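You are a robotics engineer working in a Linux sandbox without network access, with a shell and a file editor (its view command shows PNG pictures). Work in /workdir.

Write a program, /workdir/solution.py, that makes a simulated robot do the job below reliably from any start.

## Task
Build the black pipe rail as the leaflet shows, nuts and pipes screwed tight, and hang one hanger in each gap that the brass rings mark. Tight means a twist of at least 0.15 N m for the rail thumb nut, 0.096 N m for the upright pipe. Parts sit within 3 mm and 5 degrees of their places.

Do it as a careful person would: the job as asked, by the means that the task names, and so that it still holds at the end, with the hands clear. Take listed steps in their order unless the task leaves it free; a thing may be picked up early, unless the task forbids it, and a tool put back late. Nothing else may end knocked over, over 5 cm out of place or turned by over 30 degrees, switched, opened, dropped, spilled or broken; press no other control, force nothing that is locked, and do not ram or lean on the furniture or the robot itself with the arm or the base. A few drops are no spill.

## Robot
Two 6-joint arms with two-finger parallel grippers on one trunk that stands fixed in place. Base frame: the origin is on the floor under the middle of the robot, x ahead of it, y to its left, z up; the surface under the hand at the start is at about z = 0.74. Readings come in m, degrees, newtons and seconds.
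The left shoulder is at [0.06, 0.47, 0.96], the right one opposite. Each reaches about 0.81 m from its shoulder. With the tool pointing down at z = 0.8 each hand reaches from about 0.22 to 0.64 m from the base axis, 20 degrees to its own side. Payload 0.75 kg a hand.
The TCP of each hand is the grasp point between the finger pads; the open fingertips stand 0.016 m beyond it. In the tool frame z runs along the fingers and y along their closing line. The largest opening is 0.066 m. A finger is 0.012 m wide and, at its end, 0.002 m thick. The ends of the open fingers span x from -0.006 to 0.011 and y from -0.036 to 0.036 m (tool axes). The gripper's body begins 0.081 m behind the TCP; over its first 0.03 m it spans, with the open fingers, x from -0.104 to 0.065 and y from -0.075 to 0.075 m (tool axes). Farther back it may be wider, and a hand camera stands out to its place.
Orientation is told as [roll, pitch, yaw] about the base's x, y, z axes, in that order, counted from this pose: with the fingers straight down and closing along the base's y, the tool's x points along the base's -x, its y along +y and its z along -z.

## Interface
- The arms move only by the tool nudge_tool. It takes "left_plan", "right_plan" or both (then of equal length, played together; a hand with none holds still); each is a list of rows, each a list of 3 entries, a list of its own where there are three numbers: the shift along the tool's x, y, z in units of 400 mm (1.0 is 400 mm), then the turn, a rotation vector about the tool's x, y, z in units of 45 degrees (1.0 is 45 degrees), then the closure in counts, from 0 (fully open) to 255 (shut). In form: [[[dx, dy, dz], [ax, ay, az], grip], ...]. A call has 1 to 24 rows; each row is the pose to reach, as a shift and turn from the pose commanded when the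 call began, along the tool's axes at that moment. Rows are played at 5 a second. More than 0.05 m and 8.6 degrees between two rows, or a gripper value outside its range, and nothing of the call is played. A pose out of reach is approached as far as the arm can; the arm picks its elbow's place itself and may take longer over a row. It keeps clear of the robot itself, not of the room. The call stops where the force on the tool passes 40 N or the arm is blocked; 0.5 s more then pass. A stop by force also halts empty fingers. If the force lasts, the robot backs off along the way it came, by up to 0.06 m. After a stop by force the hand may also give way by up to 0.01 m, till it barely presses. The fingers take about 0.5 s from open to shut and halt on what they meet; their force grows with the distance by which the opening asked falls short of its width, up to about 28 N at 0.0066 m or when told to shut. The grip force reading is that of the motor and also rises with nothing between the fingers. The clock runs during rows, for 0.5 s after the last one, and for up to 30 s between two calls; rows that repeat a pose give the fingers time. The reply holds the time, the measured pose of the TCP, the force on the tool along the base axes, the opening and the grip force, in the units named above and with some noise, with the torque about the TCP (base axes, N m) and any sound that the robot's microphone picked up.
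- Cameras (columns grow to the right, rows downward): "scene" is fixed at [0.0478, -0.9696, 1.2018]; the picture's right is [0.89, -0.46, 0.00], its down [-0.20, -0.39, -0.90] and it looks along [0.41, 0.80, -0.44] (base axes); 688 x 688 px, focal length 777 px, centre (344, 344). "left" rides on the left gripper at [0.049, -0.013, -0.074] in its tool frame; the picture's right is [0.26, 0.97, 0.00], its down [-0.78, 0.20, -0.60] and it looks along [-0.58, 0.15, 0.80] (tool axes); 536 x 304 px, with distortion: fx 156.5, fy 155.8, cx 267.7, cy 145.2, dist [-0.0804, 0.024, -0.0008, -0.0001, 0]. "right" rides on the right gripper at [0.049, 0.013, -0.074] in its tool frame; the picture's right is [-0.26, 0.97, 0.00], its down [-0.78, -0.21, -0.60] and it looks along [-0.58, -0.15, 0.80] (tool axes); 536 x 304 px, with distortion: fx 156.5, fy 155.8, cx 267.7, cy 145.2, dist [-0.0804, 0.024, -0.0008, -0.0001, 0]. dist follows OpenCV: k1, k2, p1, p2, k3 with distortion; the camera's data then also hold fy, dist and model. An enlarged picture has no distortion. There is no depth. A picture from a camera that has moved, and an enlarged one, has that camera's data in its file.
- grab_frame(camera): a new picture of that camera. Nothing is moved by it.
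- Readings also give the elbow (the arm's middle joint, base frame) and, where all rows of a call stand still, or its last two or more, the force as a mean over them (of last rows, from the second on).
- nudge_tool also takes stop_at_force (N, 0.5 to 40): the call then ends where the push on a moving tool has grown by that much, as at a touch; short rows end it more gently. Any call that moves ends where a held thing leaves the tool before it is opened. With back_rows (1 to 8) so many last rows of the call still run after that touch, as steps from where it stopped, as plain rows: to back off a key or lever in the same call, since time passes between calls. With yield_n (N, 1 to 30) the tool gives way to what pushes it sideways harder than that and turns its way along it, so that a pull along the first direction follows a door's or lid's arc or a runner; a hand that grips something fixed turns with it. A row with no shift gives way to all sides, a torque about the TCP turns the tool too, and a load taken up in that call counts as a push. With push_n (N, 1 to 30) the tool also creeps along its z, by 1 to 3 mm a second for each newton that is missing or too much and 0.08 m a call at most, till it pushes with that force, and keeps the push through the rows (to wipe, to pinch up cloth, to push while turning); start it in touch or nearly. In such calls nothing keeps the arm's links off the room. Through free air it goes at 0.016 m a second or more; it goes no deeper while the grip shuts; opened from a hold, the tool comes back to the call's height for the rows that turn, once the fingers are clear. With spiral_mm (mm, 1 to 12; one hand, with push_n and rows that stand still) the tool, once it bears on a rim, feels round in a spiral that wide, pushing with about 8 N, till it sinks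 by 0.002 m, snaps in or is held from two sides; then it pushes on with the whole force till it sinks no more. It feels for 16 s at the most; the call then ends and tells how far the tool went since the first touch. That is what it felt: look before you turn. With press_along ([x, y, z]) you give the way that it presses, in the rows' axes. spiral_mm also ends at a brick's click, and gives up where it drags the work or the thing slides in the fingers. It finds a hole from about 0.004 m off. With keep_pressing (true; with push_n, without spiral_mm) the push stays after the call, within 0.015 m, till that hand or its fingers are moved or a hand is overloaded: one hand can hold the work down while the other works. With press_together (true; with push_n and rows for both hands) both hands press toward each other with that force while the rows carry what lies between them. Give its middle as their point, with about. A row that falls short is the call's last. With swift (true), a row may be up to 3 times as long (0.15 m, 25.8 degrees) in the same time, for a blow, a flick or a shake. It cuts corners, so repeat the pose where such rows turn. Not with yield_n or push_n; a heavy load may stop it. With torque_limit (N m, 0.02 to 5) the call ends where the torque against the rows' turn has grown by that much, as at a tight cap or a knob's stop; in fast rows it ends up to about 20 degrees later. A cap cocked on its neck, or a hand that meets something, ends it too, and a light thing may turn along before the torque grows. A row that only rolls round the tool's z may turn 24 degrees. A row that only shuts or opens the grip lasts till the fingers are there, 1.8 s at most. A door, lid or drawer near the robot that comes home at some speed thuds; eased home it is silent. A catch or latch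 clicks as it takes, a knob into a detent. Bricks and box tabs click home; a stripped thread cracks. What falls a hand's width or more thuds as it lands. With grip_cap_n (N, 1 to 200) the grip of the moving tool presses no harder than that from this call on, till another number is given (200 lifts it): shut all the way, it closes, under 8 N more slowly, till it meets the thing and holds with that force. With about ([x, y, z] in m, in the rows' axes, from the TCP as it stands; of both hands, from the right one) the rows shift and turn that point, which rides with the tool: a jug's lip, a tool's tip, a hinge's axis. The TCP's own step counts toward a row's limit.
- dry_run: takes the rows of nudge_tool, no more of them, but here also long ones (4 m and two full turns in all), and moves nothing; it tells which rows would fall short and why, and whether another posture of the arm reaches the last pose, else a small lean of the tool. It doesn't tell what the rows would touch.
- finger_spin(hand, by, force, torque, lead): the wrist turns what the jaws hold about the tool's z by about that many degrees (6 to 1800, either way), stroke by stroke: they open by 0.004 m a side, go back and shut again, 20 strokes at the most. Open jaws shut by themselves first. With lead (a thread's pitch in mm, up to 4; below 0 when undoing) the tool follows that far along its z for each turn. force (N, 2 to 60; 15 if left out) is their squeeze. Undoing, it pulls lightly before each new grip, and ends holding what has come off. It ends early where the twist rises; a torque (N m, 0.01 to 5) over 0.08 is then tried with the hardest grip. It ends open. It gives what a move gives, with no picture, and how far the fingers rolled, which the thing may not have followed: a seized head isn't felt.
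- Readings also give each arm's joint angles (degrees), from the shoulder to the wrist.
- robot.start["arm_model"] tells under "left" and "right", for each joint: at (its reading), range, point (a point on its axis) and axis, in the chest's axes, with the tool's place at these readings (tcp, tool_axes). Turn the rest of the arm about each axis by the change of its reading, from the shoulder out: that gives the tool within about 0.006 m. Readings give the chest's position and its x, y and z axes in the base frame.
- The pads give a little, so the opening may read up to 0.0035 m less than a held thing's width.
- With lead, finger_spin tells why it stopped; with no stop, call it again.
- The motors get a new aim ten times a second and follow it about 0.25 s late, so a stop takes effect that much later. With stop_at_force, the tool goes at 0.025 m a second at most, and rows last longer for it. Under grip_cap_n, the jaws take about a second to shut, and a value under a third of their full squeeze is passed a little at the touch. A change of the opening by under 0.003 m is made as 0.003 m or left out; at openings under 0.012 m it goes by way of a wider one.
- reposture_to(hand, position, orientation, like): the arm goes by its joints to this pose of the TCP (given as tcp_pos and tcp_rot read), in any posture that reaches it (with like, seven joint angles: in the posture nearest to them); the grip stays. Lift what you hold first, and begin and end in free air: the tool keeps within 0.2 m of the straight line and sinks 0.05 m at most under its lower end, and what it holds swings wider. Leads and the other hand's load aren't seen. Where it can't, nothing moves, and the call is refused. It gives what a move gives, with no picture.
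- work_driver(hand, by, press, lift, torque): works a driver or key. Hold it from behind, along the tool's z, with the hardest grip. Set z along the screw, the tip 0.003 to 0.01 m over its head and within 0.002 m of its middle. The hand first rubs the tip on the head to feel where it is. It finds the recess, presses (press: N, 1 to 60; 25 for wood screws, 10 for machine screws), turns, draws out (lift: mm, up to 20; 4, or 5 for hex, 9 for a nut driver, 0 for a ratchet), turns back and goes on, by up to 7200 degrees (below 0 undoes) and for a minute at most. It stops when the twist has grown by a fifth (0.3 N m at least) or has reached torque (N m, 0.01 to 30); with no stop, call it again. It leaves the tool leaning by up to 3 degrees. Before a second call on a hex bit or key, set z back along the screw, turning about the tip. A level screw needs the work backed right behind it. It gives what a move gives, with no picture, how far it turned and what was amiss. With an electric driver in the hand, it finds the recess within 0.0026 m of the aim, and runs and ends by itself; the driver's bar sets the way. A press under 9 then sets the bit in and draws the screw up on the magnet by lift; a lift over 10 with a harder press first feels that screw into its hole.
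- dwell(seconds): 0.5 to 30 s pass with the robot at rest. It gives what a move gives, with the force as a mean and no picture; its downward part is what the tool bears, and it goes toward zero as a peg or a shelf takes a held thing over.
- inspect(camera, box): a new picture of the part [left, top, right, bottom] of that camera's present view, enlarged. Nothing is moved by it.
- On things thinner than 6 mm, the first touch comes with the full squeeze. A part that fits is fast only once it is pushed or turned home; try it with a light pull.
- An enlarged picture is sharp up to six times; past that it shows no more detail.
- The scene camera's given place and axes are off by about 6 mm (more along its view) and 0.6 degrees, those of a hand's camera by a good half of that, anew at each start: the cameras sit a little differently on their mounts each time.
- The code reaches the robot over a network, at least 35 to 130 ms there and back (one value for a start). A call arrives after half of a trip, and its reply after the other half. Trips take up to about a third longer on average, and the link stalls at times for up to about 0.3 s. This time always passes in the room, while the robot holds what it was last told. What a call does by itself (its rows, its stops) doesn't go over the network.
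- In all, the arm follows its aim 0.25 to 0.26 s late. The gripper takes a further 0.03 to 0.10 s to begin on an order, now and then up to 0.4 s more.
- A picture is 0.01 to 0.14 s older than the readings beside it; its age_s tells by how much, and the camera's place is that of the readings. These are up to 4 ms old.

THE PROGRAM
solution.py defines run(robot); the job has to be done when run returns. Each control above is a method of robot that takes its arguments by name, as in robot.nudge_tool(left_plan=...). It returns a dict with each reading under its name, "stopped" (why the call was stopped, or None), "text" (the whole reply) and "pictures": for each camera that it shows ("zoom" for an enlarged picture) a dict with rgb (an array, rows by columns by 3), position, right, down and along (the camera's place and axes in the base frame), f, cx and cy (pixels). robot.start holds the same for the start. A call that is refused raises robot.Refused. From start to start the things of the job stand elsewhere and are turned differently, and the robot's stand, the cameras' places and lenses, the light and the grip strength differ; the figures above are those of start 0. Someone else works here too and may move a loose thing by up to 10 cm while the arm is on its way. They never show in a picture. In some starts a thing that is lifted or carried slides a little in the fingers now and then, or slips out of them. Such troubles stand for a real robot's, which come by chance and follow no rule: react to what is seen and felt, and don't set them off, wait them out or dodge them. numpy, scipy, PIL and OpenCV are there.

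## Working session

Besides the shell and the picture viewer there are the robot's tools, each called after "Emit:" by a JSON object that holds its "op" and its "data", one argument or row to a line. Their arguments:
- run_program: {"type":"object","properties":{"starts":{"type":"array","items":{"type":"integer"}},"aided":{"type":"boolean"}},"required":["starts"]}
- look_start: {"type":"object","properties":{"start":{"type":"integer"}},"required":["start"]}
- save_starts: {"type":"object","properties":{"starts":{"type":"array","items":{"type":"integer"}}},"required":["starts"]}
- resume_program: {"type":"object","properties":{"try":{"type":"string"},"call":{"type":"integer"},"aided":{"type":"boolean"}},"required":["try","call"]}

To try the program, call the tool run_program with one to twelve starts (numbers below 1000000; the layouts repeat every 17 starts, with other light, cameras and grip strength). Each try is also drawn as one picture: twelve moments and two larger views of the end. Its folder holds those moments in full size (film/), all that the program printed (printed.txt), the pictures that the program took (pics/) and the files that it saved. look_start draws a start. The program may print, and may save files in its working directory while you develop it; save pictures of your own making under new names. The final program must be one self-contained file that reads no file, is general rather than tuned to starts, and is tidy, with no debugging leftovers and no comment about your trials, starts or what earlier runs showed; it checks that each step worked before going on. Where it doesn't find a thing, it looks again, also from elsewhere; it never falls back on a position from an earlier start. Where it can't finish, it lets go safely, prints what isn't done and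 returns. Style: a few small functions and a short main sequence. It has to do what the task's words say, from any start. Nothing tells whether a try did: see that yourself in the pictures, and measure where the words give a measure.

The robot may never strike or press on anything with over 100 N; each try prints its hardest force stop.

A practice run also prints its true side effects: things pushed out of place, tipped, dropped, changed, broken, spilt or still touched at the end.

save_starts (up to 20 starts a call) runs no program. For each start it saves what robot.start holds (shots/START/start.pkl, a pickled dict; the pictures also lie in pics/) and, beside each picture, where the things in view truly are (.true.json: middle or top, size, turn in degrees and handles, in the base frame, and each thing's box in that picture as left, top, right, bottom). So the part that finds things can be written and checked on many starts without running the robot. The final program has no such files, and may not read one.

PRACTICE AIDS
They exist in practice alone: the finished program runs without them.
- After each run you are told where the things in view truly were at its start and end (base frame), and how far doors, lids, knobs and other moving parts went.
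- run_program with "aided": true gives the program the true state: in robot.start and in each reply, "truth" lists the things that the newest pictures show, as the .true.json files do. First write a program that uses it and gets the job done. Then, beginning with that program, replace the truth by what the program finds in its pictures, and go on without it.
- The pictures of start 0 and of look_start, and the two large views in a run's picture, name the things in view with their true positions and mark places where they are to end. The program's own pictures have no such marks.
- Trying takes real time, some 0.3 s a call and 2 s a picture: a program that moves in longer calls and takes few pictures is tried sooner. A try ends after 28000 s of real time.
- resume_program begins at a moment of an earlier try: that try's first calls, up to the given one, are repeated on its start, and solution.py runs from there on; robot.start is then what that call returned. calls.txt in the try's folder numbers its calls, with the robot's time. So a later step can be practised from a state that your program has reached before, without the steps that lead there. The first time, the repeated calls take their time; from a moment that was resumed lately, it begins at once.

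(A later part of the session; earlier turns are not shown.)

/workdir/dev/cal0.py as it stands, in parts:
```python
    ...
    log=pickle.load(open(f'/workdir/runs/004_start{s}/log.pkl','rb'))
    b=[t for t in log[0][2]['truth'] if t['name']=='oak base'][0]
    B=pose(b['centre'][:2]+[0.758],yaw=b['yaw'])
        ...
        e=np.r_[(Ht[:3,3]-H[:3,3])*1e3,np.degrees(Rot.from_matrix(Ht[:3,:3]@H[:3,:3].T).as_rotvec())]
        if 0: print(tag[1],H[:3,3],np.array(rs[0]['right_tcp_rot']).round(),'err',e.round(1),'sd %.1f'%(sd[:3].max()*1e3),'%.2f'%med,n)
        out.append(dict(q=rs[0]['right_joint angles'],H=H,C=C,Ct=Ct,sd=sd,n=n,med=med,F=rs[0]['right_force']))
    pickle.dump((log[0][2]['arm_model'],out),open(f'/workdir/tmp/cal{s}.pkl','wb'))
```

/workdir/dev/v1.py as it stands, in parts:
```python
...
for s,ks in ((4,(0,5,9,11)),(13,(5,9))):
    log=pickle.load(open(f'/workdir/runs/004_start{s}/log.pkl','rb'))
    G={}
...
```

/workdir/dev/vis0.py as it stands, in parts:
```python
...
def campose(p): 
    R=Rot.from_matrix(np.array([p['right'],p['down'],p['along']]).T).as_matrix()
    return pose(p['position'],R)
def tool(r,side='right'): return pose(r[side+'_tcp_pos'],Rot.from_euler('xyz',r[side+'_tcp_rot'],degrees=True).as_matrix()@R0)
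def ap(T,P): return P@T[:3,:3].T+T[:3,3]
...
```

```bash
cd /workdir/dev; cat > geo.py <<'EOF'
import cv2
import numpy as np
from numpy.linalg import inv, norm
from scipy.spatial import ConvexHull
from scipy.spatial.transform import Rotation

MM = 0.001
DEG = np.pi / 180


# ---------------------------------------------------------------- poses

def pose(x=0.0, y=0.0, z=0.0, roll=0.0, pitch=0.0, yaw=0.0):
    """A 4 x 4 pose from metres and degrees about the fixed x, y and z axes."""
    T = np.eye(4)
    T[:3, :3] = Rotation.from_euler("xyz", [roll, pitch, yaw], degrees=True).as_matrix()
    T[:3, 3] = x, y, z
    return T


def from_vector(v):
    """A pose from a shift and a rotation vector."""
    T = np.eye(4)
    T[:3, :3] = cv2.Rodrigues(np.array(v[3:], float))[0]
    T[:3, 3] = v[:3]
    return T


def to_vector(T):
    return np.r_[T[:3, 3], Rotation.from_matrix(T[:3, :3]).as_rotvec()]


def apply(T, points):
    return np.asarray(points) @ T[:3, :3].T + T[:3, 3]


def unit(v):
    return v / (norm(v, axis=-1, keepdims=True) + 1e-12)


def yaw_of(T):
    return np.arctan2(T[1, 0], T[0, 0]) / DEG


DOWN = pose(pitch=180)


# ---------------------------------------------------------------- shapes

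class Shape:
    """Edge points with their tangents, rods whose outline depends on the eye, and convex solids that hide things."""

    def __init__(self, edges=(), rods=(), solids=()):
        self.edges = np.reshape(edges, (-1, 2, 3))
        self.rods = list(rods)
        self.solids = list(solids)

    def __add__(self, other):
        return Shape(np.r_[self.edges, other.edges], self.rods + other.rods, self.solids + other.solids)

    def at(self, T):
        edges = np.stack([apply(T, self.edges[:, 0]), self.edges[:, 1] @ T[:3, :3].T], 1)
        return Shape(edges, [(apply(T, axis), r) for axis, r in self.rods], [planes @ inv(T) for planes in self.solids])

    def outline(self, eye):
        """All edge points and tangents for an eye, hidden ones included."""
        edges = [self.edges]
        for axis, r in self.rods:
            along = unit(axis[-1] - axis[0])
            out = eye - axis[0] - (eye - axis[0]) @ along * along
            c = min(r / norm(out), 1.0)
            for side in (1, -1):
                rim = r * (c * unit(out) + side * np.sqrt(1 - c * c) * np.cross(along, unit(out)))
                edges.append(np.stack([axis + rim, np.broadcast_to(along, axis.shape)], 1))
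        edges = np.concatenate(edges)
        return edges[:, 0], edges[:, 1]

    def hides(self, points, eye):
        """Which of the points lie behind one of the solids."""
        hidden = np.zeros(len(points), bool)
        rays = unit(eye - points)
        for planes in self.solids:
            depth = points @ planes[:, :3].T + planes[:, 3] + 0.1 * MM
            slope = rays @ planes[:, :3].T + 1e-12
            enter = np.where(slope < 0, -depth / slope, 0).max(1)
            leave = np.where(slope > 0, -depth / slope, np.inf).min(1)
            hidden |= np.minimum(leave, norm(eye - points, axis=1)) > np.maximum(enter, 0)
        return hidden


def solid(corners):
    return Shape(solids=[np.unique(ConvexHull(np.array(corners) * MM).equations.round(9), axis=0)])


def line(*corners, step=3):
    """Straight edges through the corners; like all shapes, given in mm."""
    edges = []
    for a, b in zip(np.array(corners[:-1], float), np.array(corners[1:], float)):
        n = max(round(norm(b - a) / step), 1)
        edges += [(MM * (a + (b - a) * (k + 0.5) / n), unit(b - a)) for k in range(n)]
    return Shape(edges)


def circle(r, z, x=0, y=0, n=48):
    a = np.arange(n) * 2 * np.pi / n
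    c, s = np.cos(a), np.sin(a)
    return Shape(np.stack([MM * np.c_[x + r * c, y + r * s, z + 0 * c], np.c_[-s, c, 0 * c]], 1))


def rod(r, z0, z1, x=0, y=0, n=10):
    """An upright cylinder without its rims."""
    axis = MM * np.c_[np.full(n, x), np.full(n, y), z0 + (z1 - z0) * (np.arange(n) + 0.5) / n]
    return Shape(rods=[(axis, r * MM)]) + solid([p for z in (z0, z1) for p in circle(r, z, x, y, 24).edges[:, 0] / MM])


def plank(length, width, thickness, step):
    """A board with its top at z = 0 and the edges of that top."""
    top = [(length / 2 * i, width / 2 * j, 0) for i, j in ((1, 1), (-1, 1), (-1, -1), (1, -1), (1, 1))]
    return line(*top, step=step) + solid(top + [(x, y, -thickness) for x, y, _ in top])


def join(shapes):
    return sum(shapes, Shape())


# ---------------------------------------------------------------- pictures

class Picture:
    """An undistorted picture, the camera's pose, and what may stand in its way."""

    def __init__(self, shot, camera, screen=Shape()):
        self.rgb, self.camera, self.screen = shot["rgb"], camera, screen
        self.f, self.centre = shot["f"], np.array([shot["cx"], shot["cy"]]) - 0.5
        r, g, b = cv2.split(cv2.GaussianBlur(self.rgb.astype(np.float32), (0, 0), 0.8))
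        grey = 0.3 * r + 0.59 * g + 0.11 * b
        colour = cv2.merge([grey, 1.5 * (r - g), 0.75 * ((r + g) / 2 - b)])
        scale = 8 * (cv2.dilate(grey, np.ones((9, 9))) + 30)[..., None]
        gx, gy = cv2.Sobel(colour, -1, 1, 0) / scale, cv2.Sobel(colour, -1, 0, 1) / scale
        self.tensor = cv2.merge([(gx * gx).sum(2), (gx * gy).sum(2), (gy * gy).sum(2)])

    def pixels(self, points):
        local = (points - self.camera[:3, 3]) @ self.camera[:3, :3]
        return self.centre + self.f * local[..., :2] / np.maximum(local[..., 2:], 1e-4)

    def normals(self, points, tangents):
        t = unit(self.pixels(points + 0.1 * MM * tangents) - self.pixels(points))
        return np.stack([t[..., 1], -t[..., 0]], -1)

    def shows(self, points):
        uv = self.pixels(points)
        seen = ((uv > 2) & (uv < np.array(self.rgb.shape[1::-1]) - 3)).all(1)
        seen[seen] = ~self.screen.hides(points[seen], self.camera[:3, 3])
        return seen

    def edges(self, shape, T):
        """The shape's edge points and tangents, in its own frame, that show with the shape at T."""
        eye = apply(inv(T), self.camera[:3, 3])
        points, tangents = shape.outline(eye)
        seen = self.shows(apply(T, points))
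        seen[seen] = ~shape.hides(points[seen], eye)
        return points[seen], tangents[seen]

    def contrast(self, uv, n):
        """How strong an edge with the normal n is at the pixels uv."""
        xx, xy, yy = np.moveaxis(cv2.remap(self.tensor, uv.astype(np.float32), None, cv2.INTER_LINEAR), -1, 0)
        across = xx * n[..., 0] ** 2 + 2 * xy * n[..., 0] * n[..., 1] + yy * n[..., 1] ** 2
        return np.sqrt(np.maximum(across - 3 * (xx + yy - across), 0))

    def nearest_edges(self, uv, n, reach):
        """The offset along n of the best edge near each pixel, and its weight."""
        d = np.arange(-reach - 1, reach + 1.1, 0.5)
        s = self.contrast(uv[:, None] + d[:, None] * n[:, None], n[:, None])
        before, here, after = s[:, :-2], s[:, 1:-1], s[:, 2:]
        weight = ((here > before) & (here >= after)) * edge_worth(here)
        best = np.arange(len(uv)), (weight * np.exp(-(d[1:-1] / reach) ** 2)).argmax(1)
        bend = np.minimum(before[best] - 2 * here[best] + after[best], -1e-9)
        return d[1:-1][best[1]] + np.clip(0.25 * (before[best] - after[best]) / bend, -0.5, 0.5), weight[best]


def edge_worth(contrast):
    return contrast ** 2 / (contrast ** 2 + 0.03 ** 2)


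def match(picture, shape, T, reach):
    """Pairs the shape's edge points with edges of the picture: points, pixels, normals and weights."""
    points, tangents = picture.edges(shape, T)
    if not len(points):
        return points, np.zeros((0, 2)), np.zeros((0, 2)), np.zeros(0)
    uv, n = picture.pixels(apply(T, points)), picture.normals(apply(T, points), tangents @ T[:3, :3].T)
    offset, weight = picture.nearest_edges(uv, n, reach)
    return points, uv + offset[:, None] * n, n, weight


def adjust(misses, weights, x, spread, reach):
    """Robust least squares of the pixel misses(x), with x held near zero by its spread. Gives x and its covariance."""
    for _ in range(3):
        r = misses(x)
        J = np.array([(misses(x + 1e-3 * step) - r) / 1e-3 for step in np.diag(spread)]).T
        w = 0.5 * weights / (1 + (3 * r / reach) ** 2) ** 2
        information = J.T @ (J * w[:, None]) + np.eye(len(x))
        x = x - spread * np.linalg.solve(information, J.T @ (w * r) + x / spread)
    return x, inv(information) * np.outer(spread, spread)


def refine(pictures, shape, guess, spread, reaches=(6, 4, 3, 2, 2)):
    """The pose near the guess at which the shape's edges lie on those of the pictures, and the share that do."""
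    x, spread = np.zeros(6), np.array(spread) * np.repeat([MM, DEG], 3)
    for reach in reaches:
        pairs = [match(picture, shape, guess @ from_vector(x), reach) for picture in pictures]
        weights = np.concatenate([pair[3] for pair in pairs])

        def misses(x):
            T = guess @ from_vector(x)
            return np.concatenate([((picture.pixels(apply(T, points)) - uv) * n).sum(1)
                                   for picture, (points, uv, n, _) in zip(pictures, pairs)])
        x, _ = adjust(misses, weights, x, spread, reach)
    return guess @ from_vector(x), (weights * (abs(misses(x)) < 1.2)).sum() / max(len(weights), 20)


def scores(picture, shape, T, shifts):
    """How well the shape fits the picture at T plus each of the shifts."""
    points, tangents = picture.edges(shape, T)
    if len(points) < 10:
        return np.zeros(len(shifts))
    points, tangents = apply(T, points), tangents @ T[:3, :3].T
    n = picture.normals(points, tangents)
    return np.concatenate([edge_worth(picture.contrast(picture.pixels(points + some[:, None]), n)).sum(1)
                           for some in np.array_split(shifts, len(shifts) // 4000 + 1)])


def search(pictures, shape, guess, span, turns=(0,), step=None):
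    """The best pose on a grid of shifts within span (mm along the guess's axes) and of turns about its z."""
    step = step or max(1.5 * norm(p.camera[:3, 3] - guess[:3, 3]) / p.f / MM for p in pictures)
    grid = np.meshgrid(*[np.arange(-(s // step), s // step + 1) * step * MM for s in span])
    shifts = np.stack(grid, -1).reshape(-1, 3) @ guess[:3, :3].T
    table = np.array([sum(scores(p, shape, guess @ pose(yaw=turn), shifts) for p in pictures) for turn in turns])
    turn, shift = np.unravel_index(table.argmax(), table.shape)
    return pose(*shifts[shift]) @ guess @ pose(yaw=turns[turn])
EOF
cat > dbg.py <<'EOF'
from geo import *
import pickle
np.set_printoptions(precision=2,suppress=True,linewidth=170)
U=np.repeat([1e3,1/DEG],3)
def tool(r,side='right'): return pose(*r[side+'_tcp_pos'],*r[side+'_tcp_rot'])@DOWN
def campose(p):
    T=np.eye(4); T[:3,:3]=Rotation.from_matrix(np.array([p['right'],p['down'],p['along']]).T).as_matrix(); T[:3,3]=p['position']; return T
def draw(pic,items,text='',sc=1.5,gamma=0.7):
    im=cv2.resize((255*(pic.rgb/255.)**gamma).astype(np.uint8),None,fx=sc,fy=sc,interpolation=cv2.INTER_CUBIC)
    for k,(shape,T) in enumerate(items):
        P,_=pic.edges(shape,T)
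        for u,v in pic.pixels(apply(T,P)): cv2.circle(im,(int(((u+.5)*sc-.5)*16),int(((v+.5)*sc-.5)*16)),14,[(255,0,0),(0,90,255),(255,0,255)][k%3],-1,cv2.LINE_AA,4)
    cv2.putText(im,text,(3,14),0,0.5,(255,0,255),1); return im
def sheet(ims,cols=2,name='a'):
    H=max(i.shape[0] for i in ims); W=max(i.shape[1] for i in ims); M=np.zeros((H*((len(ims)+cols-1)//cols),W*cols,3),np.uint8)
    for k,i in enumerate(ims): M[k//cols*H:k//cols*H+i.shape[0],k%cols*W:k%cols*W+i.shape[1]]=i
    cv2.imwrite(f'/workdir/tmp/{name}.png',M[...,::-1])
def fit_dims(make,d0,items,sd=1.0,reaches=(8,6,4,3,2,2),spread=(5,5,5,3,3,3)):
    """items: list of ([pictures],T). make(dims)->Shape with a fixed number of points"""
    d0=np.array(d0,float); nd=len(d0); x=np.zeros(nd+6*len(items))
    sp=np.r_[np.broadcast_to(sd,nd),np.tile(np.array(spread)/U,len(items))]
    for reach in reaches:
        S=make(d0+x[:nd]); pairs=[]
        for k,(pics,T0) in enumerate(items):
            T=T0@from_vector(x[nd+6*k:nd+6*k+6])
            for p in pics:
                eye=apply(inv(T),p.camera[:3,3]); P,t=S.outline(eye); seen=p.shows(apply(T,P))&~S.hides(P,eye)
                if not seen.any(): continue
                W=apply(T,P[seen]); uv=p.pixels(W); n=p.normals(W,t[seen]@T[:3,:3].T); o,w=p.nearest_edges(uv,n,reach)
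                pairs.append((k,p,eye,seen,uv+o[:,None]*n,n,w))
        cache={}
        def misses(x):
            key=x[:nd].tobytes()
            if key not in cache: cache[key]=make(d0+x[:nd])
            S=cache[key]
            return np.concatenate([((p.pixels(apply(items[k][1]@from_vector(x[nd+6*k:nd+6*k+6]),S.outline(eye)[0][seen]))-uv)*n).sum(1) for k,p,eye,seen,uv,n,w in pairs])
        x,cov=adjust(misses,np.concatenate([p[-1] for p in pairs]),x,sp,reach)
    print('dims',d0+x[:nd],'+-',np.sqrt(np.diag(cov))[:nd],'med %.2f'%np.median(abs(misses(x))))
    return make(d0+x[:nd]),[T@from_vector(x[nd+6*k:nd+6*k+6]) for k,(p,T) in enumerate(items)]
EOF
cat > d1.py <<'EOF'
from dbg import *
log=pickle.load(open('/workdir/runs/005_start4/log.pkl','rb'))
tr=log[0][2]['truth']
def get(n): return [pose(*t['centre'][:2],t['foot_top_z'][0],yaw=t['yaw']) for t in tr if t['name']==n]
def pic(i): z=log[i][2]['pictures']['zoom']; return Picture(z,pose(0,0,-0.003)@campose(z))
ims=[]
def do(name,make,d0,idx,T,sd=1.0,span=12,**kw):
    items=[]
    for i in idx:
        p=pic(i); S=make(np.array(d0,float)); G=search([p],S,T,(span,span,6)); G,s=refine([p],S,G,(5,5,5,2,2,3),(10,6,4)); items.append(([p],G))
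    print(name,end=' '); S,Ts=fit_dims(make,d0,items,sd,**kw)
    for (p,_),G in zip(items,Ts): ims.append(draw(p[0],[(S,G)],name)); print('   ',to_vector(inv(T)@G)*U)
do('flange',lambda d:circle(37.9,0)+circle(37.9,d[0])+rod(37.9,0,d[0],n=2)+rod(d[1],d[0],17,n=4)+circle(d[1],17)+circle(d[2],17)+circle(d[3],d[0],0,d[4],16)+circle(d[3],d[0],0,-d[4],16),[5,13.5,10,3.75,28],(43,47),get('pipe flange')[0])
do('nut',lambda d:circle(d[0],21)+circle(d[1],21,n=24)+rod(12,d[2],21)+circle(12,d[2])+rod(d[3],0,d[2],n=4)+circle(d[3],0,n=24),[11.5,3.2,9,7],(51,55),get('rail thumb nut')[0])
do('collar',lambda d:circle(13,20)+circle(d[0],20)+rod(13,0,d[1])+circle(13,0),[9.5,20],(59,63),get('brass collar')[0])
sheet(ims)
EOF
python3 d1.py
```

```text
flange dims [ 4.87 13.85 10.07  3.57 27.87] +- [0.32 0.09 0.08 0.1  0.15] med 0.24
    [-0.15  1.1  -4.96  0.87  0.9  -0.6 ]
    [ 0.59  2.47 -3.92  0.83  0.71 -0.4 ]
nut dims [11.82  3.44 10.    7.82] +- [0.1  0.05 0.25 0.21] med 0.23
    [-0.77  1.8  -8.75  0.96  0.92  0.01]
    [-2.3   3.86 -7.22  0.36  0.61  0.01]
collar dims [ 9.42 20.  ] +- [0.03 1.  ] med 0.14
    [-0.56 -2.07 -7.24 -0.29 -0.98 -0.  ]
    [ 0.78 -3.49 -5.92 -0.56 -0.63 -0.05]
```

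View /workdir/tmp/a.png

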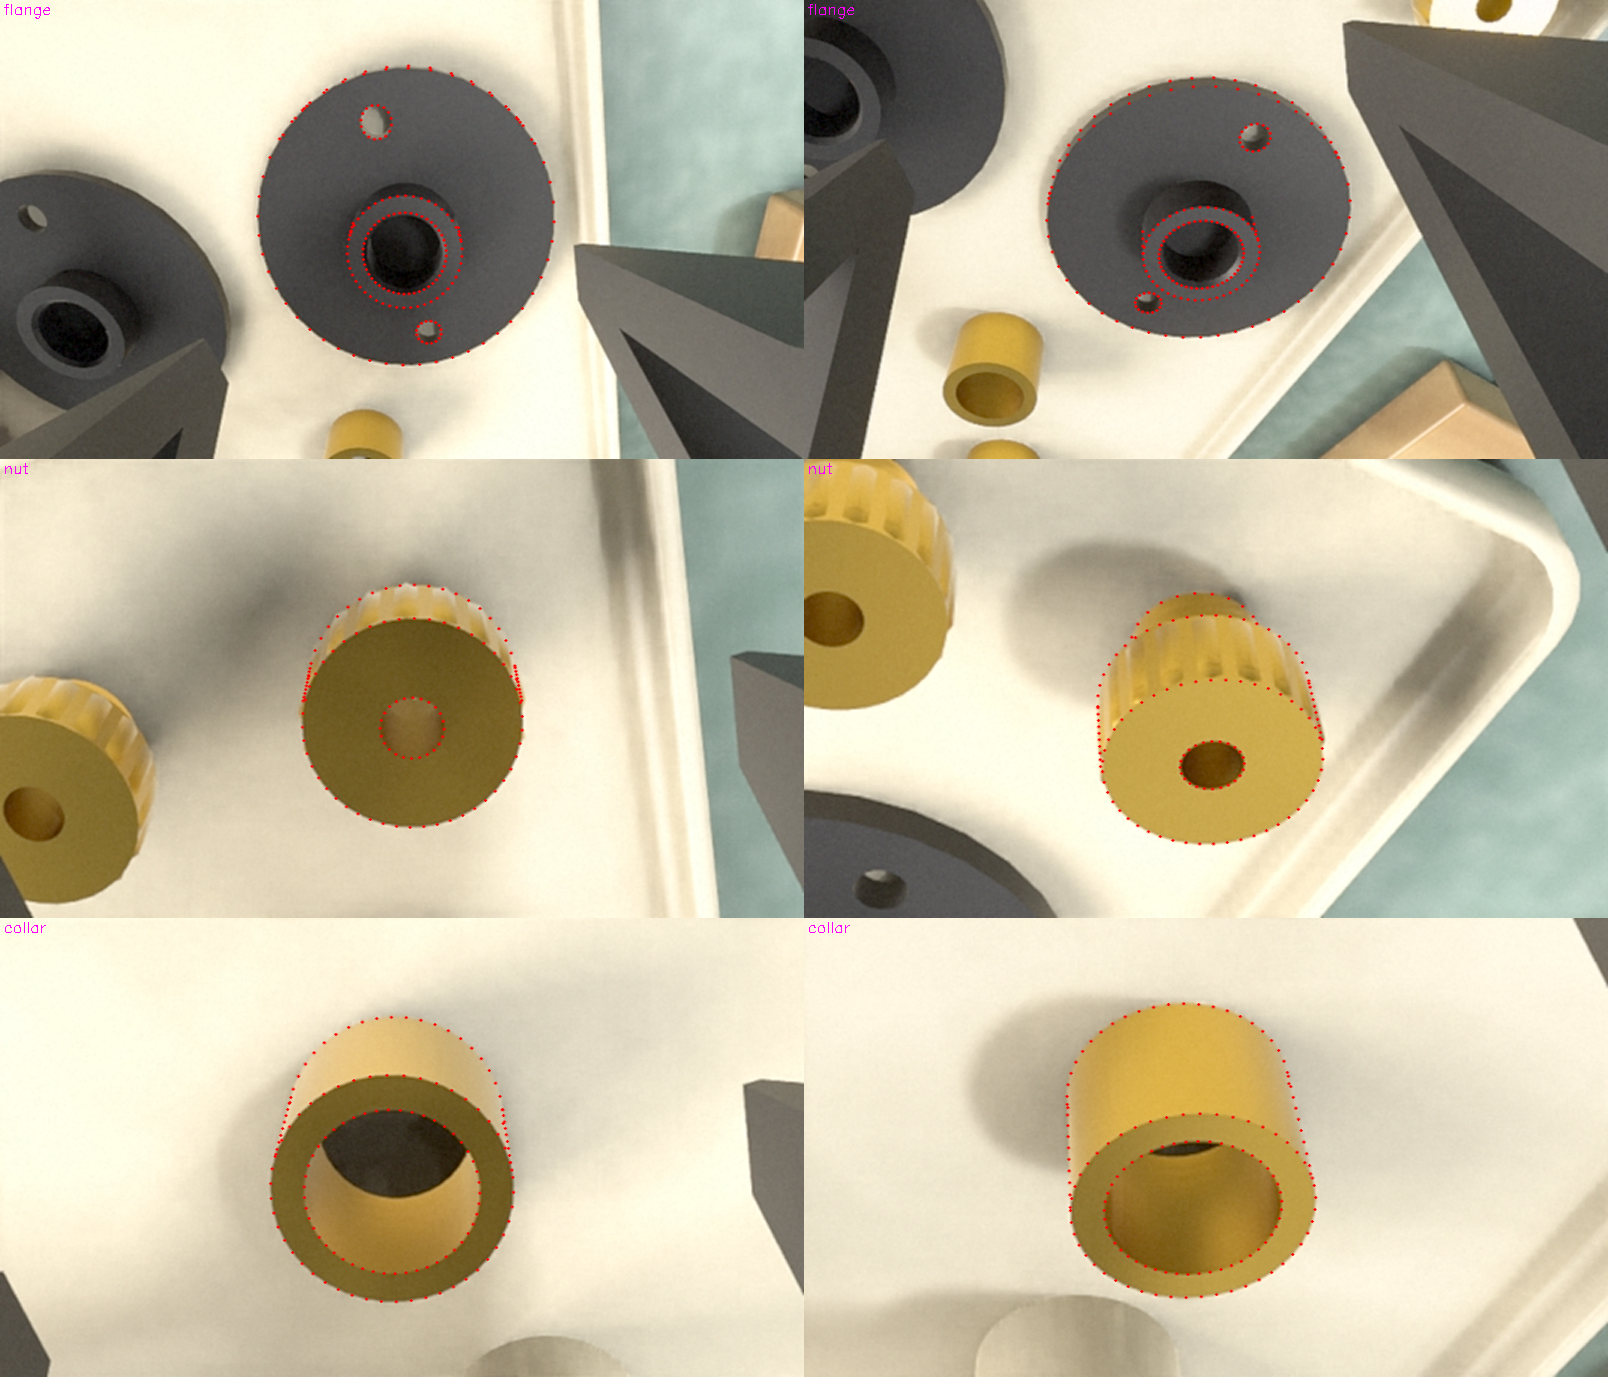

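```bash
cd /workdir/dev; cat > kin.py <<'EOF'
from dbg import *
def finger(side, gap):
    blade=[(7,0,16),(-3,0,16),(7,2.5,16),(-3,2.5,16),(20,0,-36),(20,22,-36),(-14,0,-58),(-14,28,-58)]
    knuckle=[(x,y,z) for x,z in ((20,-36),(31,-49),(31,-58),(24,-80),(-14,-80),(-14,-58)) for y in (0,29)]
    return join(solid([(x,side*(y+gap/2/MM),z) for x,y,z in c]) for c in (blade,knuckle))
def fingers(gap): return finger(1,gap)+finger(-1,gap)
def mount(side):
    s=1 if side=='right' else -1
    T=np.eye(4); T[:3,:3]=Rotation.from_matrix([[-0.256*s,-0.776,-0.5765],[0.9667,-0.2052*s,-0.153*s],[0,-0.5965,0.8026]]).as_matrix(); T[:3,3]=0.0486,0.0129*s,-0.074
    return T
JJ=[0,1,3,4,5,6]
class Kin:
    def __init__(s,m):
        s.axis=unit(np.array(m['axis'])[JJ]); s.point=np.array(m['point'])[JJ]+[0,0,0.96]; s.at=np.array(m['at'])[JJ]
        s.home=np.eye(4); s.home[:3,:3]=Rotation.from_matrix(np.array(m['tool_axes']).T).as_matrix(); s.home[:3,3]=np.array(m['tcp'])+[0,0,0.96]
    def fk(s,q,full=False):
        T=np.eye(4); ax=[]
        for w,p,a in zip(s.axis,s.point,(q-s.at)*DEG):
            ax.append((T[:3,:3]@w,apply(T,p))); J=from_vector(np.r_[0,0,0,w*a]); J[:3,3]=p-J[:3,:3]@p; T=T@J
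        return (T@s.home,ax) if full else T@s.home
    def ik(s,T,q):
        q=np.array(q,float)
        for _ in range(20):
            H,ax=s.fk(q,True); e=np.r_[T[:3,3]-H[:3,3],Rotation.from_matrix(T[:3,:3]@H[:3,:3].T).as_rotvec()]
            J=np.array([np.r_[np.cross(w,H[:3,3]-p),w] for w,p in ax]).T
            q+=np.linalg.solve(J,e)/DEG
            if abs(e).max()<1e-7: break
        return q
    def torque(s,q):
        T,ax=s.fk(q,True)
        com=[(ax[2][1]+ax[1][1])/2,(ax[4][1]+ax[2][1])/2,apply(T,np.array([-0.01,0,-0.12]))]; mass=[0.8,0.9,0.8]
        return np.array([sum(np.cross(com[k]-ax[j][1],[0,0,-9.8*mass[k]])@ax[j][0] for k in ([0,1,2] if j<2 else [1,2] if j==2 else [2])) for j in range(6)])
EOF
cat > cal3.py <<'EOF'
from kin import *
import sys
def board(d): 
    return plank(340-2*d[0],140-2*d[0],18,6)+join(rod(d[1],0,d[2]-2,x,y,4)+circle(d[3],d[2],x,y,10) for x in (-d[4],d[4]) for y in (-d[5],d[5]))
S=board([0,3,24,2,125,28])
s=int(sys.argv[1]); x0={0:[-0.12,0.72,-0.33,0.04,0.29,-0.91,1.28,2.43,4.02],4:[0.14,0.7,-0.47,-0.47,0.89,-0.12,-0.33,2.3,-0.15],13:[1.93,0.6,-0.09,-4.59,-0.32,3.29,-2.5,-1.7,-1.2]}[s]
log=pickle.load(open(f'/workdir/runs/004_start{s}/log.pkl','rb')); K=Kin(log[0][2]['arm_model']['right'])
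b=[t for t in log[0][2]['truth'] if t['name']=='oak base'][0]; B=pose(*b['centre'][:2],0.758,yaw=b['yaw'])
G={}
for n,kw,r,tag in log:
    if tag: G.setdefault(tag,[]).append(r)
D=[]; F=fingers(0.066); items=[]
for tag,rs in G.items():
    q=K.ik(tool(rs[0]),np.array(rs[0]['right_joint angles'])[JJ]); H=K.fk(q+x0[:6]); C=H@pose(*np.array(x0[6:])*MM)@mount('right')
    pics=[Picture(r['pictures']['zoom'],C,F.at(H)) for r in rs[1:]]
    T,sup=refine(pics,S,B,(2,2,2,.4,.4,.4),(6,5,4,3,2))
    n=sum(len(p.edges(S,T)[0]) for p in pics)
    D.append(dict(q=q,pics=pics,T=T,sup=sup,n=n,tau=K.torque(q),C=C,H=H,F=rs[0]['right_force']))
print(np.array([d['sup'] for d in D]))
good=sorted(D,key=lambda d:-d['n']*d['sup'])[:12]
S,Ts=fit_dims(board,[0,3,24,2,125,28],[(d['pics'],d['T']) for d in good],reaches=(3,2,2))
sheet([draw(p,[(S,T)],sc=1) for d,T in zip(good[:3],Ts) for p in (d['pics']*3)[:3]],3)
pickle.dump((K,B,D),open(f'/workdir/tmp/D{s}.pkl','wb'))
EOF
for s in 0 13 4; do python3 cal3.py $s; done
```

```text
[0.82 0.82 0.81 0.85 0.8  0.88 0.84 0.85 0.85 0.77 0.81 0.83 0.85 0.93 0.81 0.79 0.88 0.87 0.79 0.81 0.84 0.86 0.78 0.83 0.82 0.79 0.78 0.81 0.88 0.8  0.87 0.87 0.57
 0.82 0.84 0.79 0.88 0.84 0.8  0.98 0.88 0.84 0.   0.8 ]
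dims [  0.46   2.99  21.94   1.98 124.91  28.01] +- [0.1  0.06 0.2  0.07 0.13 0.07] med 0.14
[0.79 0.7  0.73 0.76 0.75 0.86 0.79 0.82 0.82 0.71 0.48 0.87 0.85 0.   0.91 0.78 0.81 0.96 0.69 0.78 0.82 0.87 0.71 0.78 0.8  0.76 0.72 0.76 0.77 0.74 0.87 0.68 0.8
 0.76 0.72 0.79 0.81 0.8  0.82 0.   0.   0.78 0.   0.81]
dims [  0.09   3.02  22.12   2.03 125.02  28.03] +- [0.12 0.07 0.2  0.06 0.14 0.08] med 0.18
[0.61 0.81 0.96 0.67 0.74 0.79 0.82 0.84 0.72 0.76 0.79 0.82 0.86 0.43 0.45 0.72 0.8  0.85 0.96 0.91 0.75 0.85 0.69 0.77 0.56 0.84 0.77 0.67 0.8  0.8  0.76 0.71 0.72
 0.79 0.75 0.83 0.79 0.85 0.93 0.   0.49 0.74 0.   0.91]
dims [  0.35   2.95  23.35   1.86 124.59  27.9 ] +- [0.15 0.06 0.31 0.13 0.17 0.08] med 0.19
```

View /workdir/tmp/a.png

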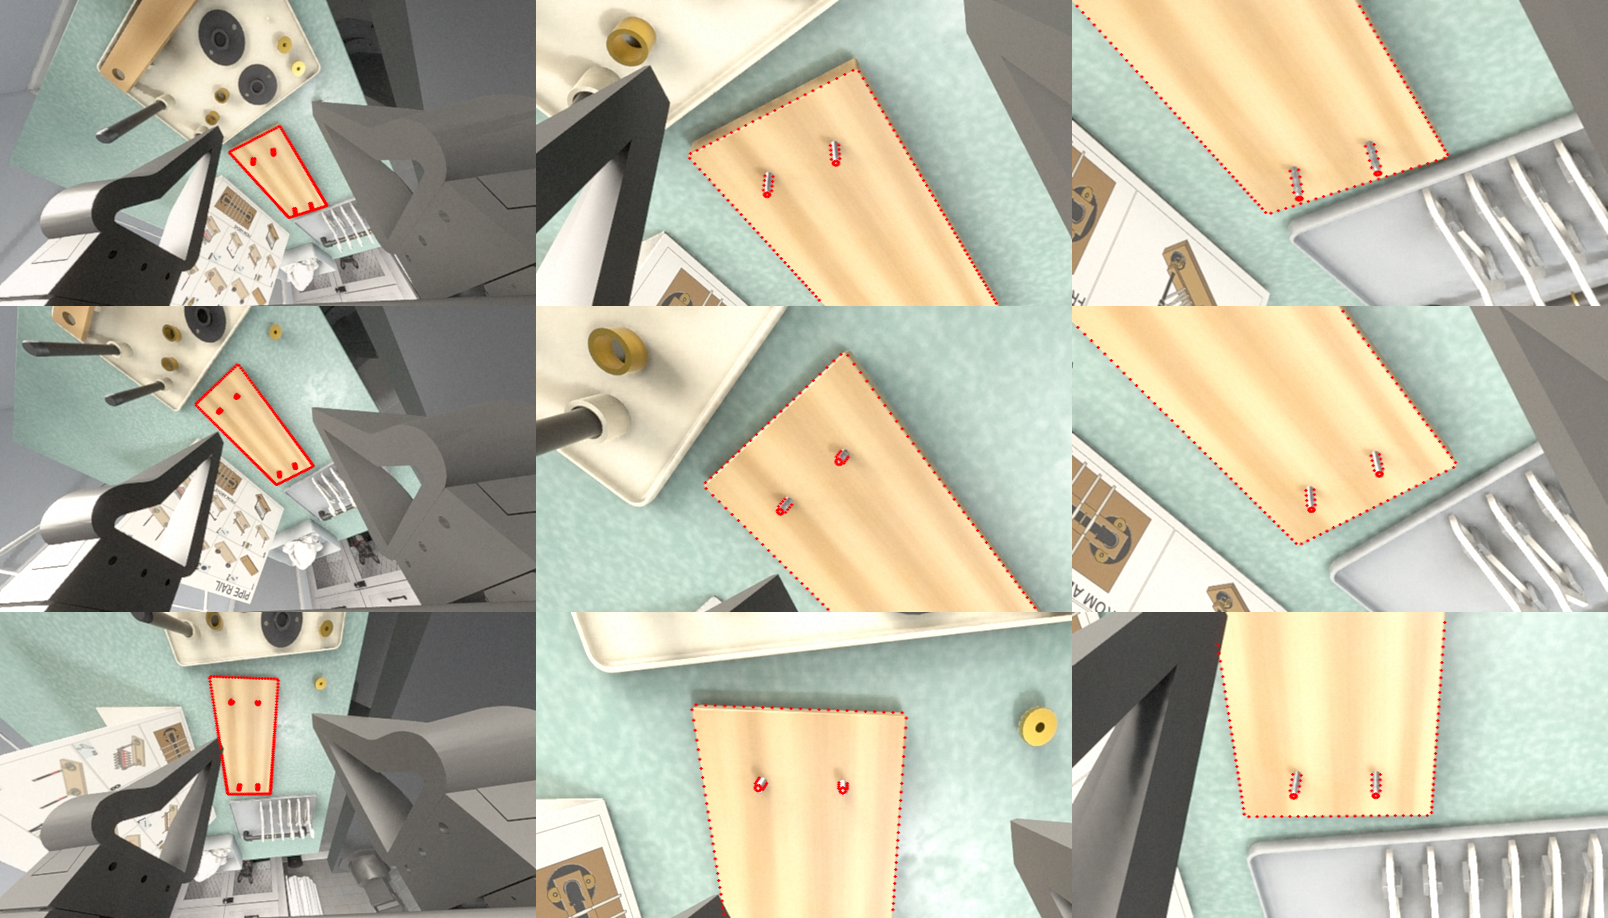

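```bash
cd /workdir/dev; cat > cal4.py <<'EOF'
from kin import *
import sys
S=plank(339.4,139.4,20,6)+join(rod(3,0,20,x,y,4)+circle(2,22.2,x,y,10) for x in (-125,125) for y in (-28,28))
s=int(sys.argv[1]); x0={0:[-0.12,0.72,-0.33,0.04,0.29,-0.91,1.28,2.43,4.02],4:[0.14,0.7,-0.47,-0.47,0.89,-0.12,-0.33,2.3,-0.15],13:[1.93,0.6,-0.09,-4.59,-0.32,3.29,-2.5,-1.7,-1.2]}[s]
K,B,D=pickle.load(open(f'/workdir/tmp/D{s}.pkl','rb')); B=pose(z=0.002)@B
D=[d for d in D if d['sup']>0.6 and d['n']>150]
M=mount('right')
for d in D:
    d['T'],_=refine(d['pics'],S,d['T'],(2,2,2,.4,.4,.4),(3,2,2))
    prs=[match(p,S,d['T'],2) for p in d['pics']]; w=np.concatenate([p[3] for p in prs])
    def misses(x):
        T=d['T']@from_vector(x); return np.concatenate([((p.pixels(apply(T,P))-uv)*n).sum(1) for p,(P,uv,n,_) in zip(d['pics'],prs)])
    x,cov=adjust(misses,w,np.zeros(6),np.array([50,50,50,20,20,20])/U,2)
    d['Z']=inv(d['C'])@d['T']@from_vector(x); d['L']=np.linalg.cholesky(inv(cov)).T; d['cov']=cov
from scipy.optimize import least_squares
def cam(x,d,mode):
    dq=x[:6]+(x[15:21]*d['tau'] if mode>0 else 0)+(x[21:27]*np.tanh(d['tau']/0.02) if mode>1 else 0)
    return K.fk(d['q']+dq)@from_vector(x[6:12]/U)@M
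def res(x,mode):
    Bx=B@pose(x[12]*MM,x[13]*MM,yaw=x[14])
    return np.r_[np.concatenate([d['L']@to_vector(inv(d['Z'])@inv(cam(x,d,mode))@Bx) for d in D])/2,x[:6]/5,x[6:9]/8,x[9:12]/0.8,x[12:14]/0.5,x[14]/0.5,x[15:]/2]
for mode in (0,1,2):
    f=least_squares(res,np.r_[x0,np.zeros(18)],args=(mode,),loss='soft_l1'); x=f.x
    Bx=B@pose(x[12]*MM,x[13]*MM,yaw=x[14]); E=[]
    for d in D:
        H=cam(x,d,mode)@inv(M); Ht=Bx@inv(d['Z'])@inv(M)
        E.append(np.r_[(Ht[:3,3]-H[:3,3])*1e3,Rotation.from_matrix(Ht[:3,:3]@H[:3,:3].T).as_rotvec()/DEG])
    E=np.array(E)
    print(s,len(D),mode,'cost %.0f'%f.cost,'med',np.median(abs(E),0),'off',x[:6],'cam',x[6:12],'\n      comp',x[15:21],'back',x[21:])
    if mode==2 and len(sys.argv)>2:
        for d,e in zip(D,E): print(d['q'].round(),d['tau'][3:],e,(np.sqrt(np.diag(d['cov']))*U)[3:].max().round(2))
EOF
python3 cal4.py 0; python3 cal4.py 13; python3 cal4.py 4 v
```

```text
0 39 0 cost 28 med [0.19 0.39 0.41 0.08 0.11 0.04] off [-0.1  -0.01  0.15  0.04  0.39 -0.93] cam [ 0.82  1.7   4.65 -0.07  0.54 -0.02] 
      comp [0. 0. 0. 0. 0. 0.] back [0. 0. 0. 0. 0. 0.]
0 39 1 cost 25 med [0.22 0.35 0.38 0.1  0.11 0.03] off [-0.13  0.25 -0.02  0.05  0.43 -0.95] cam [ 0.94  1.62  4.3  -0.09  0.53 -0.02] 
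      comp [ 0.   -0.02  0.01 -0.05 -0.02  0.61] back [0. 0. 0. 0. 0. 0.]
0 39 2 cost 25 med [0.22 0.36 0.38 0.09 0.11 0.03] off [-0.13  0.21 -0.01  0.05  0.43 -0.95] cam [ 0.94  1.62  4.33 -0.09  0.53 -0.02] 
      comp [-0.   -0.02  0.01 -0.19 -0.01  0.13] back [ 0.    0.03 -0.    0.01 -0.    0.03]
13 34 0 cost 24 med [0.27 0.51 0.36 0.1  0.11 0.05] off [ 1.74  0.49 -0.43 -4.36  0.04  3.27] cam [-2.98 -1.5  -1.64  0.18  0.13  0.07] 
      comp [0. 0. 0. 0. 0. 0.] back [0. 0. 0. 0. 0. 0.]
13 34 1 cost 21 med [0.32 0.49 0.29 0.09 0.12 0.05] off [ 1.73  0.65 -0.6  -4.36  0.14  3.24] cam [-2.89 -1.58 -1.34  0.16  0.08  0.07] 
      comp [ 0.   -0.01  0.01  0.3   0.22 -0.36] back [0. 0. 0. 0. 0. 0.]
13 34 2 cost 21 med [0.34 0.48 0.29 0.09 0.12 0.06] off [ 1.73  0.59 -0.53 -4.36  0.13  3.24] cam [-2.88 -1.56 -1.48  0.16  0.08  0.07] 
      comp [-0.   -0.02  0.01  0.05  0.17 -0.15] back [-0.    0.09 -0.08  0.02  0.   -0.02]
4 30 0 cost 105 med [1.32 0.73 0.85 0.1  0.36 0.06] off [-0.43  0.41 -0.22 -0.3   1.4  -0.29] cam [ 0.34  1.83 -3.7   0.15 -0.11 -0.01] 
      comp [0. 0. 0. 0. 0. 0.] back [0. 0. 0. 0. 0. 0.]
4 30 1 cost 103 med [1.28 0.76 0.8  0.11 0.36 0.07] off [-0.45  0.3  -0.04 -0.29  1.47 -0.28] cam [ 0.33  1.86 -3.1   0.14 -0.14 -0.01] 
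      comp [-0.    0.01 -0.05  0.41  0.1  -2.28] back [0. 0. 0. 0. 0. 0.]
4 30 2 cost 101 med [1.28 0.8  0.78 0.11 0.37 0.07] off [-0.45  0.36 -0.11 -0.29  1.43 -0.3 ] cam [ 0.46  1.83 -3.72  0.14 -0.14 -0.01] 
      comp [ 0.    0.   -0.03 -0.11  0.05  0.01] back [-0.    0.06 -0.02  0.02 -0.01 -0.19]
[50. 36. 76.  4. 51. 57.] [0.03 0.23 0.02] [ 0.43  3.81 -0.56  0.04 -0.3  -0.15] 0.48
[ 25.  29.  72.  -0.  82. 128.] [ 0.06 -0.08 -0.  ] [-0.75  0.4  -0.58  0.   -0.19  0.01] 0.47
[ 27.  -9. 113.   0.  77.  75.] [ 0.07  0.01 -0.  ] [-2.18  3.06 -1.44 -0.25 -0.57 -0.08] 1.0
[ 43.   1. 102.  16.  72.  94.] [-0.09  0.04  0.  ] [-1.46 -1.72 -1.86  0.23 -0.28 -0.1 ] 0.19
[ 33.  22. 100.   0.  59.   2.] [0.   0.06 0.  ] [-0.96 -0.09 -0.49  0.01 -0.5  -0.01] 0.58
[ 35.  17.  83.   0.  84. 112.] [ 0.07 -0.06 -0.  ] [-1.55 -0.65 -0.65  0.19 -0.37  0.1 ] 0.61
[ 22.  13.  95.   3.  83. -19.] [-0.05 -0.05  0.01] [-1.29  0.69 -1.09 -0.12 -0.45 -0.07] 0.88
[ 22.  -5. 114.   0.  73. -45.] [-0.05  0.04  0.  ] [-1.52  0.83 -0.61 -0.18 -0.41  0.01] 0.22
[ 10.  28.  72.   0.  82. -76.] [-0.08  0.01  0.  ] [-1.88  2.32 -3.98  0.33 -0.35 -0.02] 0.28
[41. 26. 97.  0. 59.  2.] [ 0.    0.06 -0.  ] [-0.54 -0.19 -0.15 -0.1  -0.21 -0.13] 0.38
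[ 15.  24.  72.   7. 102.  66.] [-0.01 -0.16 -0.02] [-0.57 -1.16 -0.47  0.49 -0.26  0.13] 0.75
[ 36.  11. 116.  -0.  55.   8.] [ 0.01  0.06 -0.  ] [-0.25  1.8  -1.   -0.08 -0.4  -0.07] 1.32
[ 45.  35.  57.   5. 104.  30.] [-0.01 -0.1  -0.  ] [-2.05  0.15 -1.4  -0.04 -0.54 -0.04] 0.52
[35.  9. 96. -2. 80. -5.] [ 0.02  0.02 -0.  ] [-1.79  1.96 -0.54 -0.35 -0.39 -0.09] 0.61
[24. 21. 83. -0. 78. 53.] [ 0.06  0.03 -0.  ] [-2.04 -0.42 -0.83  0.11 -0.66  0.12] 0.62
[ 25. -13. 125.   0.  70.  65.] [ 0.07  0.02 -0.  ] [-1.08 -0.26 -0.65 -0.08 -0.31 -0.01] 0.45
[ 43.  10.  82.  -0.  90. -17.] [-0.02  0.06  0.  ] [-1.6   0.29 -1.14 -0.06 -0.38  0.  ] 0.26
[ 52.  24.  78.   0.  79. 128.] [ 0.06 -0.06 -0.  ] [-1.01  0.03 -0.81 -0.03 -0.4  -0.06] 0.7
[55. 22. 96.  0. 64. 79.] [ 0.07 -0.01 -0.  ] [-0.24  0.28 -0.59 -0.18 -0.12 -0.11] 0.28
[ 55.  28.  77.  -0.  76. -49.] [-0.05  0.04  0.  ] [ 1.27  4.24  2.94  0.02  0.49 -0.01] 4.82
[44. 28. 72. -7. 76. -8.] [ 0.06  0.12 -0.01] [-0.77 -1.17 -0.75  0.09 -0.33  0.3 ] 0.36
[ 60.  41.  41.  -0. 100.  91.] [ 0.08 -0.02 -0.  ] [-1.89  0.42 -2.5  -0.14 -0.6  -0.05] 0.28
[26. 18. 87.  0. 77. 25.] [ 0.03  0.05 -0.  ] [-0.94  0.03 -0.35  0.01 -0.31 -0.01] 0.21
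[ 48.  -6. 101.   0.  86.  95.] [ 0.08 -0.02 -0.  ] [-2.63  9.12 -4.96 -0.79 -0.92 -0.32] 1.53
[ 14.  53.  16.   5. 123.   2.] [-0.04 -0.05  0.01] [-2.72  3.83 -1.24 -0.26 -0.17  0.1 ] 0.19
[49. 33. 84.  0. 64. 61.] [ 0.06  0.02 -0.  ] [-0.77 -0.76 -0.8  -0.08 -0.36 -0.07] 0.2
[28. 13. 86. -0. 83.  5.] [ 0.01  0.05 -0.  ] [-2.76  1.58 -0.7  -0.11 -0.71 -0.02] 0.9
[ 52.  47.  52.   1. 107.  44.] [ 0.04 -0.23 -0.02] [-1.05  0.04  0.41  0.11 -0.16  0.1 ] 0.5
[ 31.  31.  65.   0.  86. 133.] [ 0.06 -0.08 -0.  ] [-0.16 -1.02 -0.93  0.26 -0.01  0.03] 0.52
[ 32.  14.  78.  -0.  90. -68.] [-0.07  0.    0.  ] [-1.83  3.64 -0.74 -0.38 -0.46  0.03] 0.33
```

```bash
cd /workdir/dev; cat > d2.py <<'EOF'
from kin import *
def tips(d,gap):
    out=Shape()
    for s in (1,-1):
        g=gap/2/MM
        def L(a,b,n):
            a,b=np.array(a,float),np.array(b,float); a[1]=s*(a[1]+g); b[1]=s*(b[1]+g)
            return Shape([(MM*(a+(b-a)*(k+.5)/n),unit(b-a)) for k in range(n)])
        out+=L((d[0],0,16),(d[1],0,16),5)+L((d[1],0,16),(d[2],0,-40),16)+L((d[0],d[3],16),(d[4],d[5],-20),12)+L((d[0],0,16),(d[4],0,-20),12)
    return out
log=pickle.load(open('/workdir/runs/005_start4/log.pkl','rb'))
ims=[]
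for side,idx,cam in (('right',(22,25,28,31),[0.34,1.83,-3.7,0.15,-0.11,0]),('left',(2,5,8,11),[0]*6)):
    C=from_vector(np.array(cam)/U)@mount(side)
    P=[(log[i][2][side+'_finger_gap'],Picture(log[i+k][2]['pictures']['zoom'],C)) for i in idx for k in (1,2)]
    d0=np.array([7.5,-2.5,-10,1.5,14,10.]); x=np.zeros(9); sp=np.array([2,2,2,1,2,3,1e-5 if side=='right' else 3e-3,3e-3,3e-3])
    if side=='left': d0=dd; sp[:6]=0.01
    for reach in (16,12,8,6,4,3,2,2):
        T=pose(*x[6:]); prs=[]
        for g,p in P:
            e=tips(d0+x[:6],g).edges; seen=p.shows(apply(T,e[:,0]))&~fingers(g+0.001).hides(e[:,0]+0.003*unit(C[:3,3]-e[:,0]),C[:3,3]) if 0 else p.shows(apply(T,e[:,0]))
            W=apply(T,e[seen,0]); uv=p.pixels(W); n=p.normals(W,e[seen,1]); o,w=p.nearest_edges(uv,n,reach); prs.append((g,p,seen,uv+o[:,None]*n,n,w))
        def misses(x): return np.concatenate([((p.pixels(tips(d0+x[:6],g).edges[seen,0]+x[6:])-uv)*n).sum(1) for g,p,seen,uv,n,w in prs])
        x,cov=adjust(misses,np.concatenate([p[-1] for p in prs]),x,sp,reach)
    dd=d0+x[:6]; print(side,dd,x[6:]*1e3,np.median(abs(misses(x))))
    ims+=[draw(P[k][1],[(tips(dd,P[k][0]),pose(*x[6:]))]) for k in (1,5)]
sheet(ims)
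EOF
python3 d2.py
```

```text
right [  8.53  -1.29 -11.02   1.89  15.81  17.75] [ 0.    0.58 -1.19] 0.7929122712550971
left [  8.53  -1.29 -11.02   1.89  15.81  17.75] [ 1.69  1.57 -6.3 ] 2.278609063781975
```

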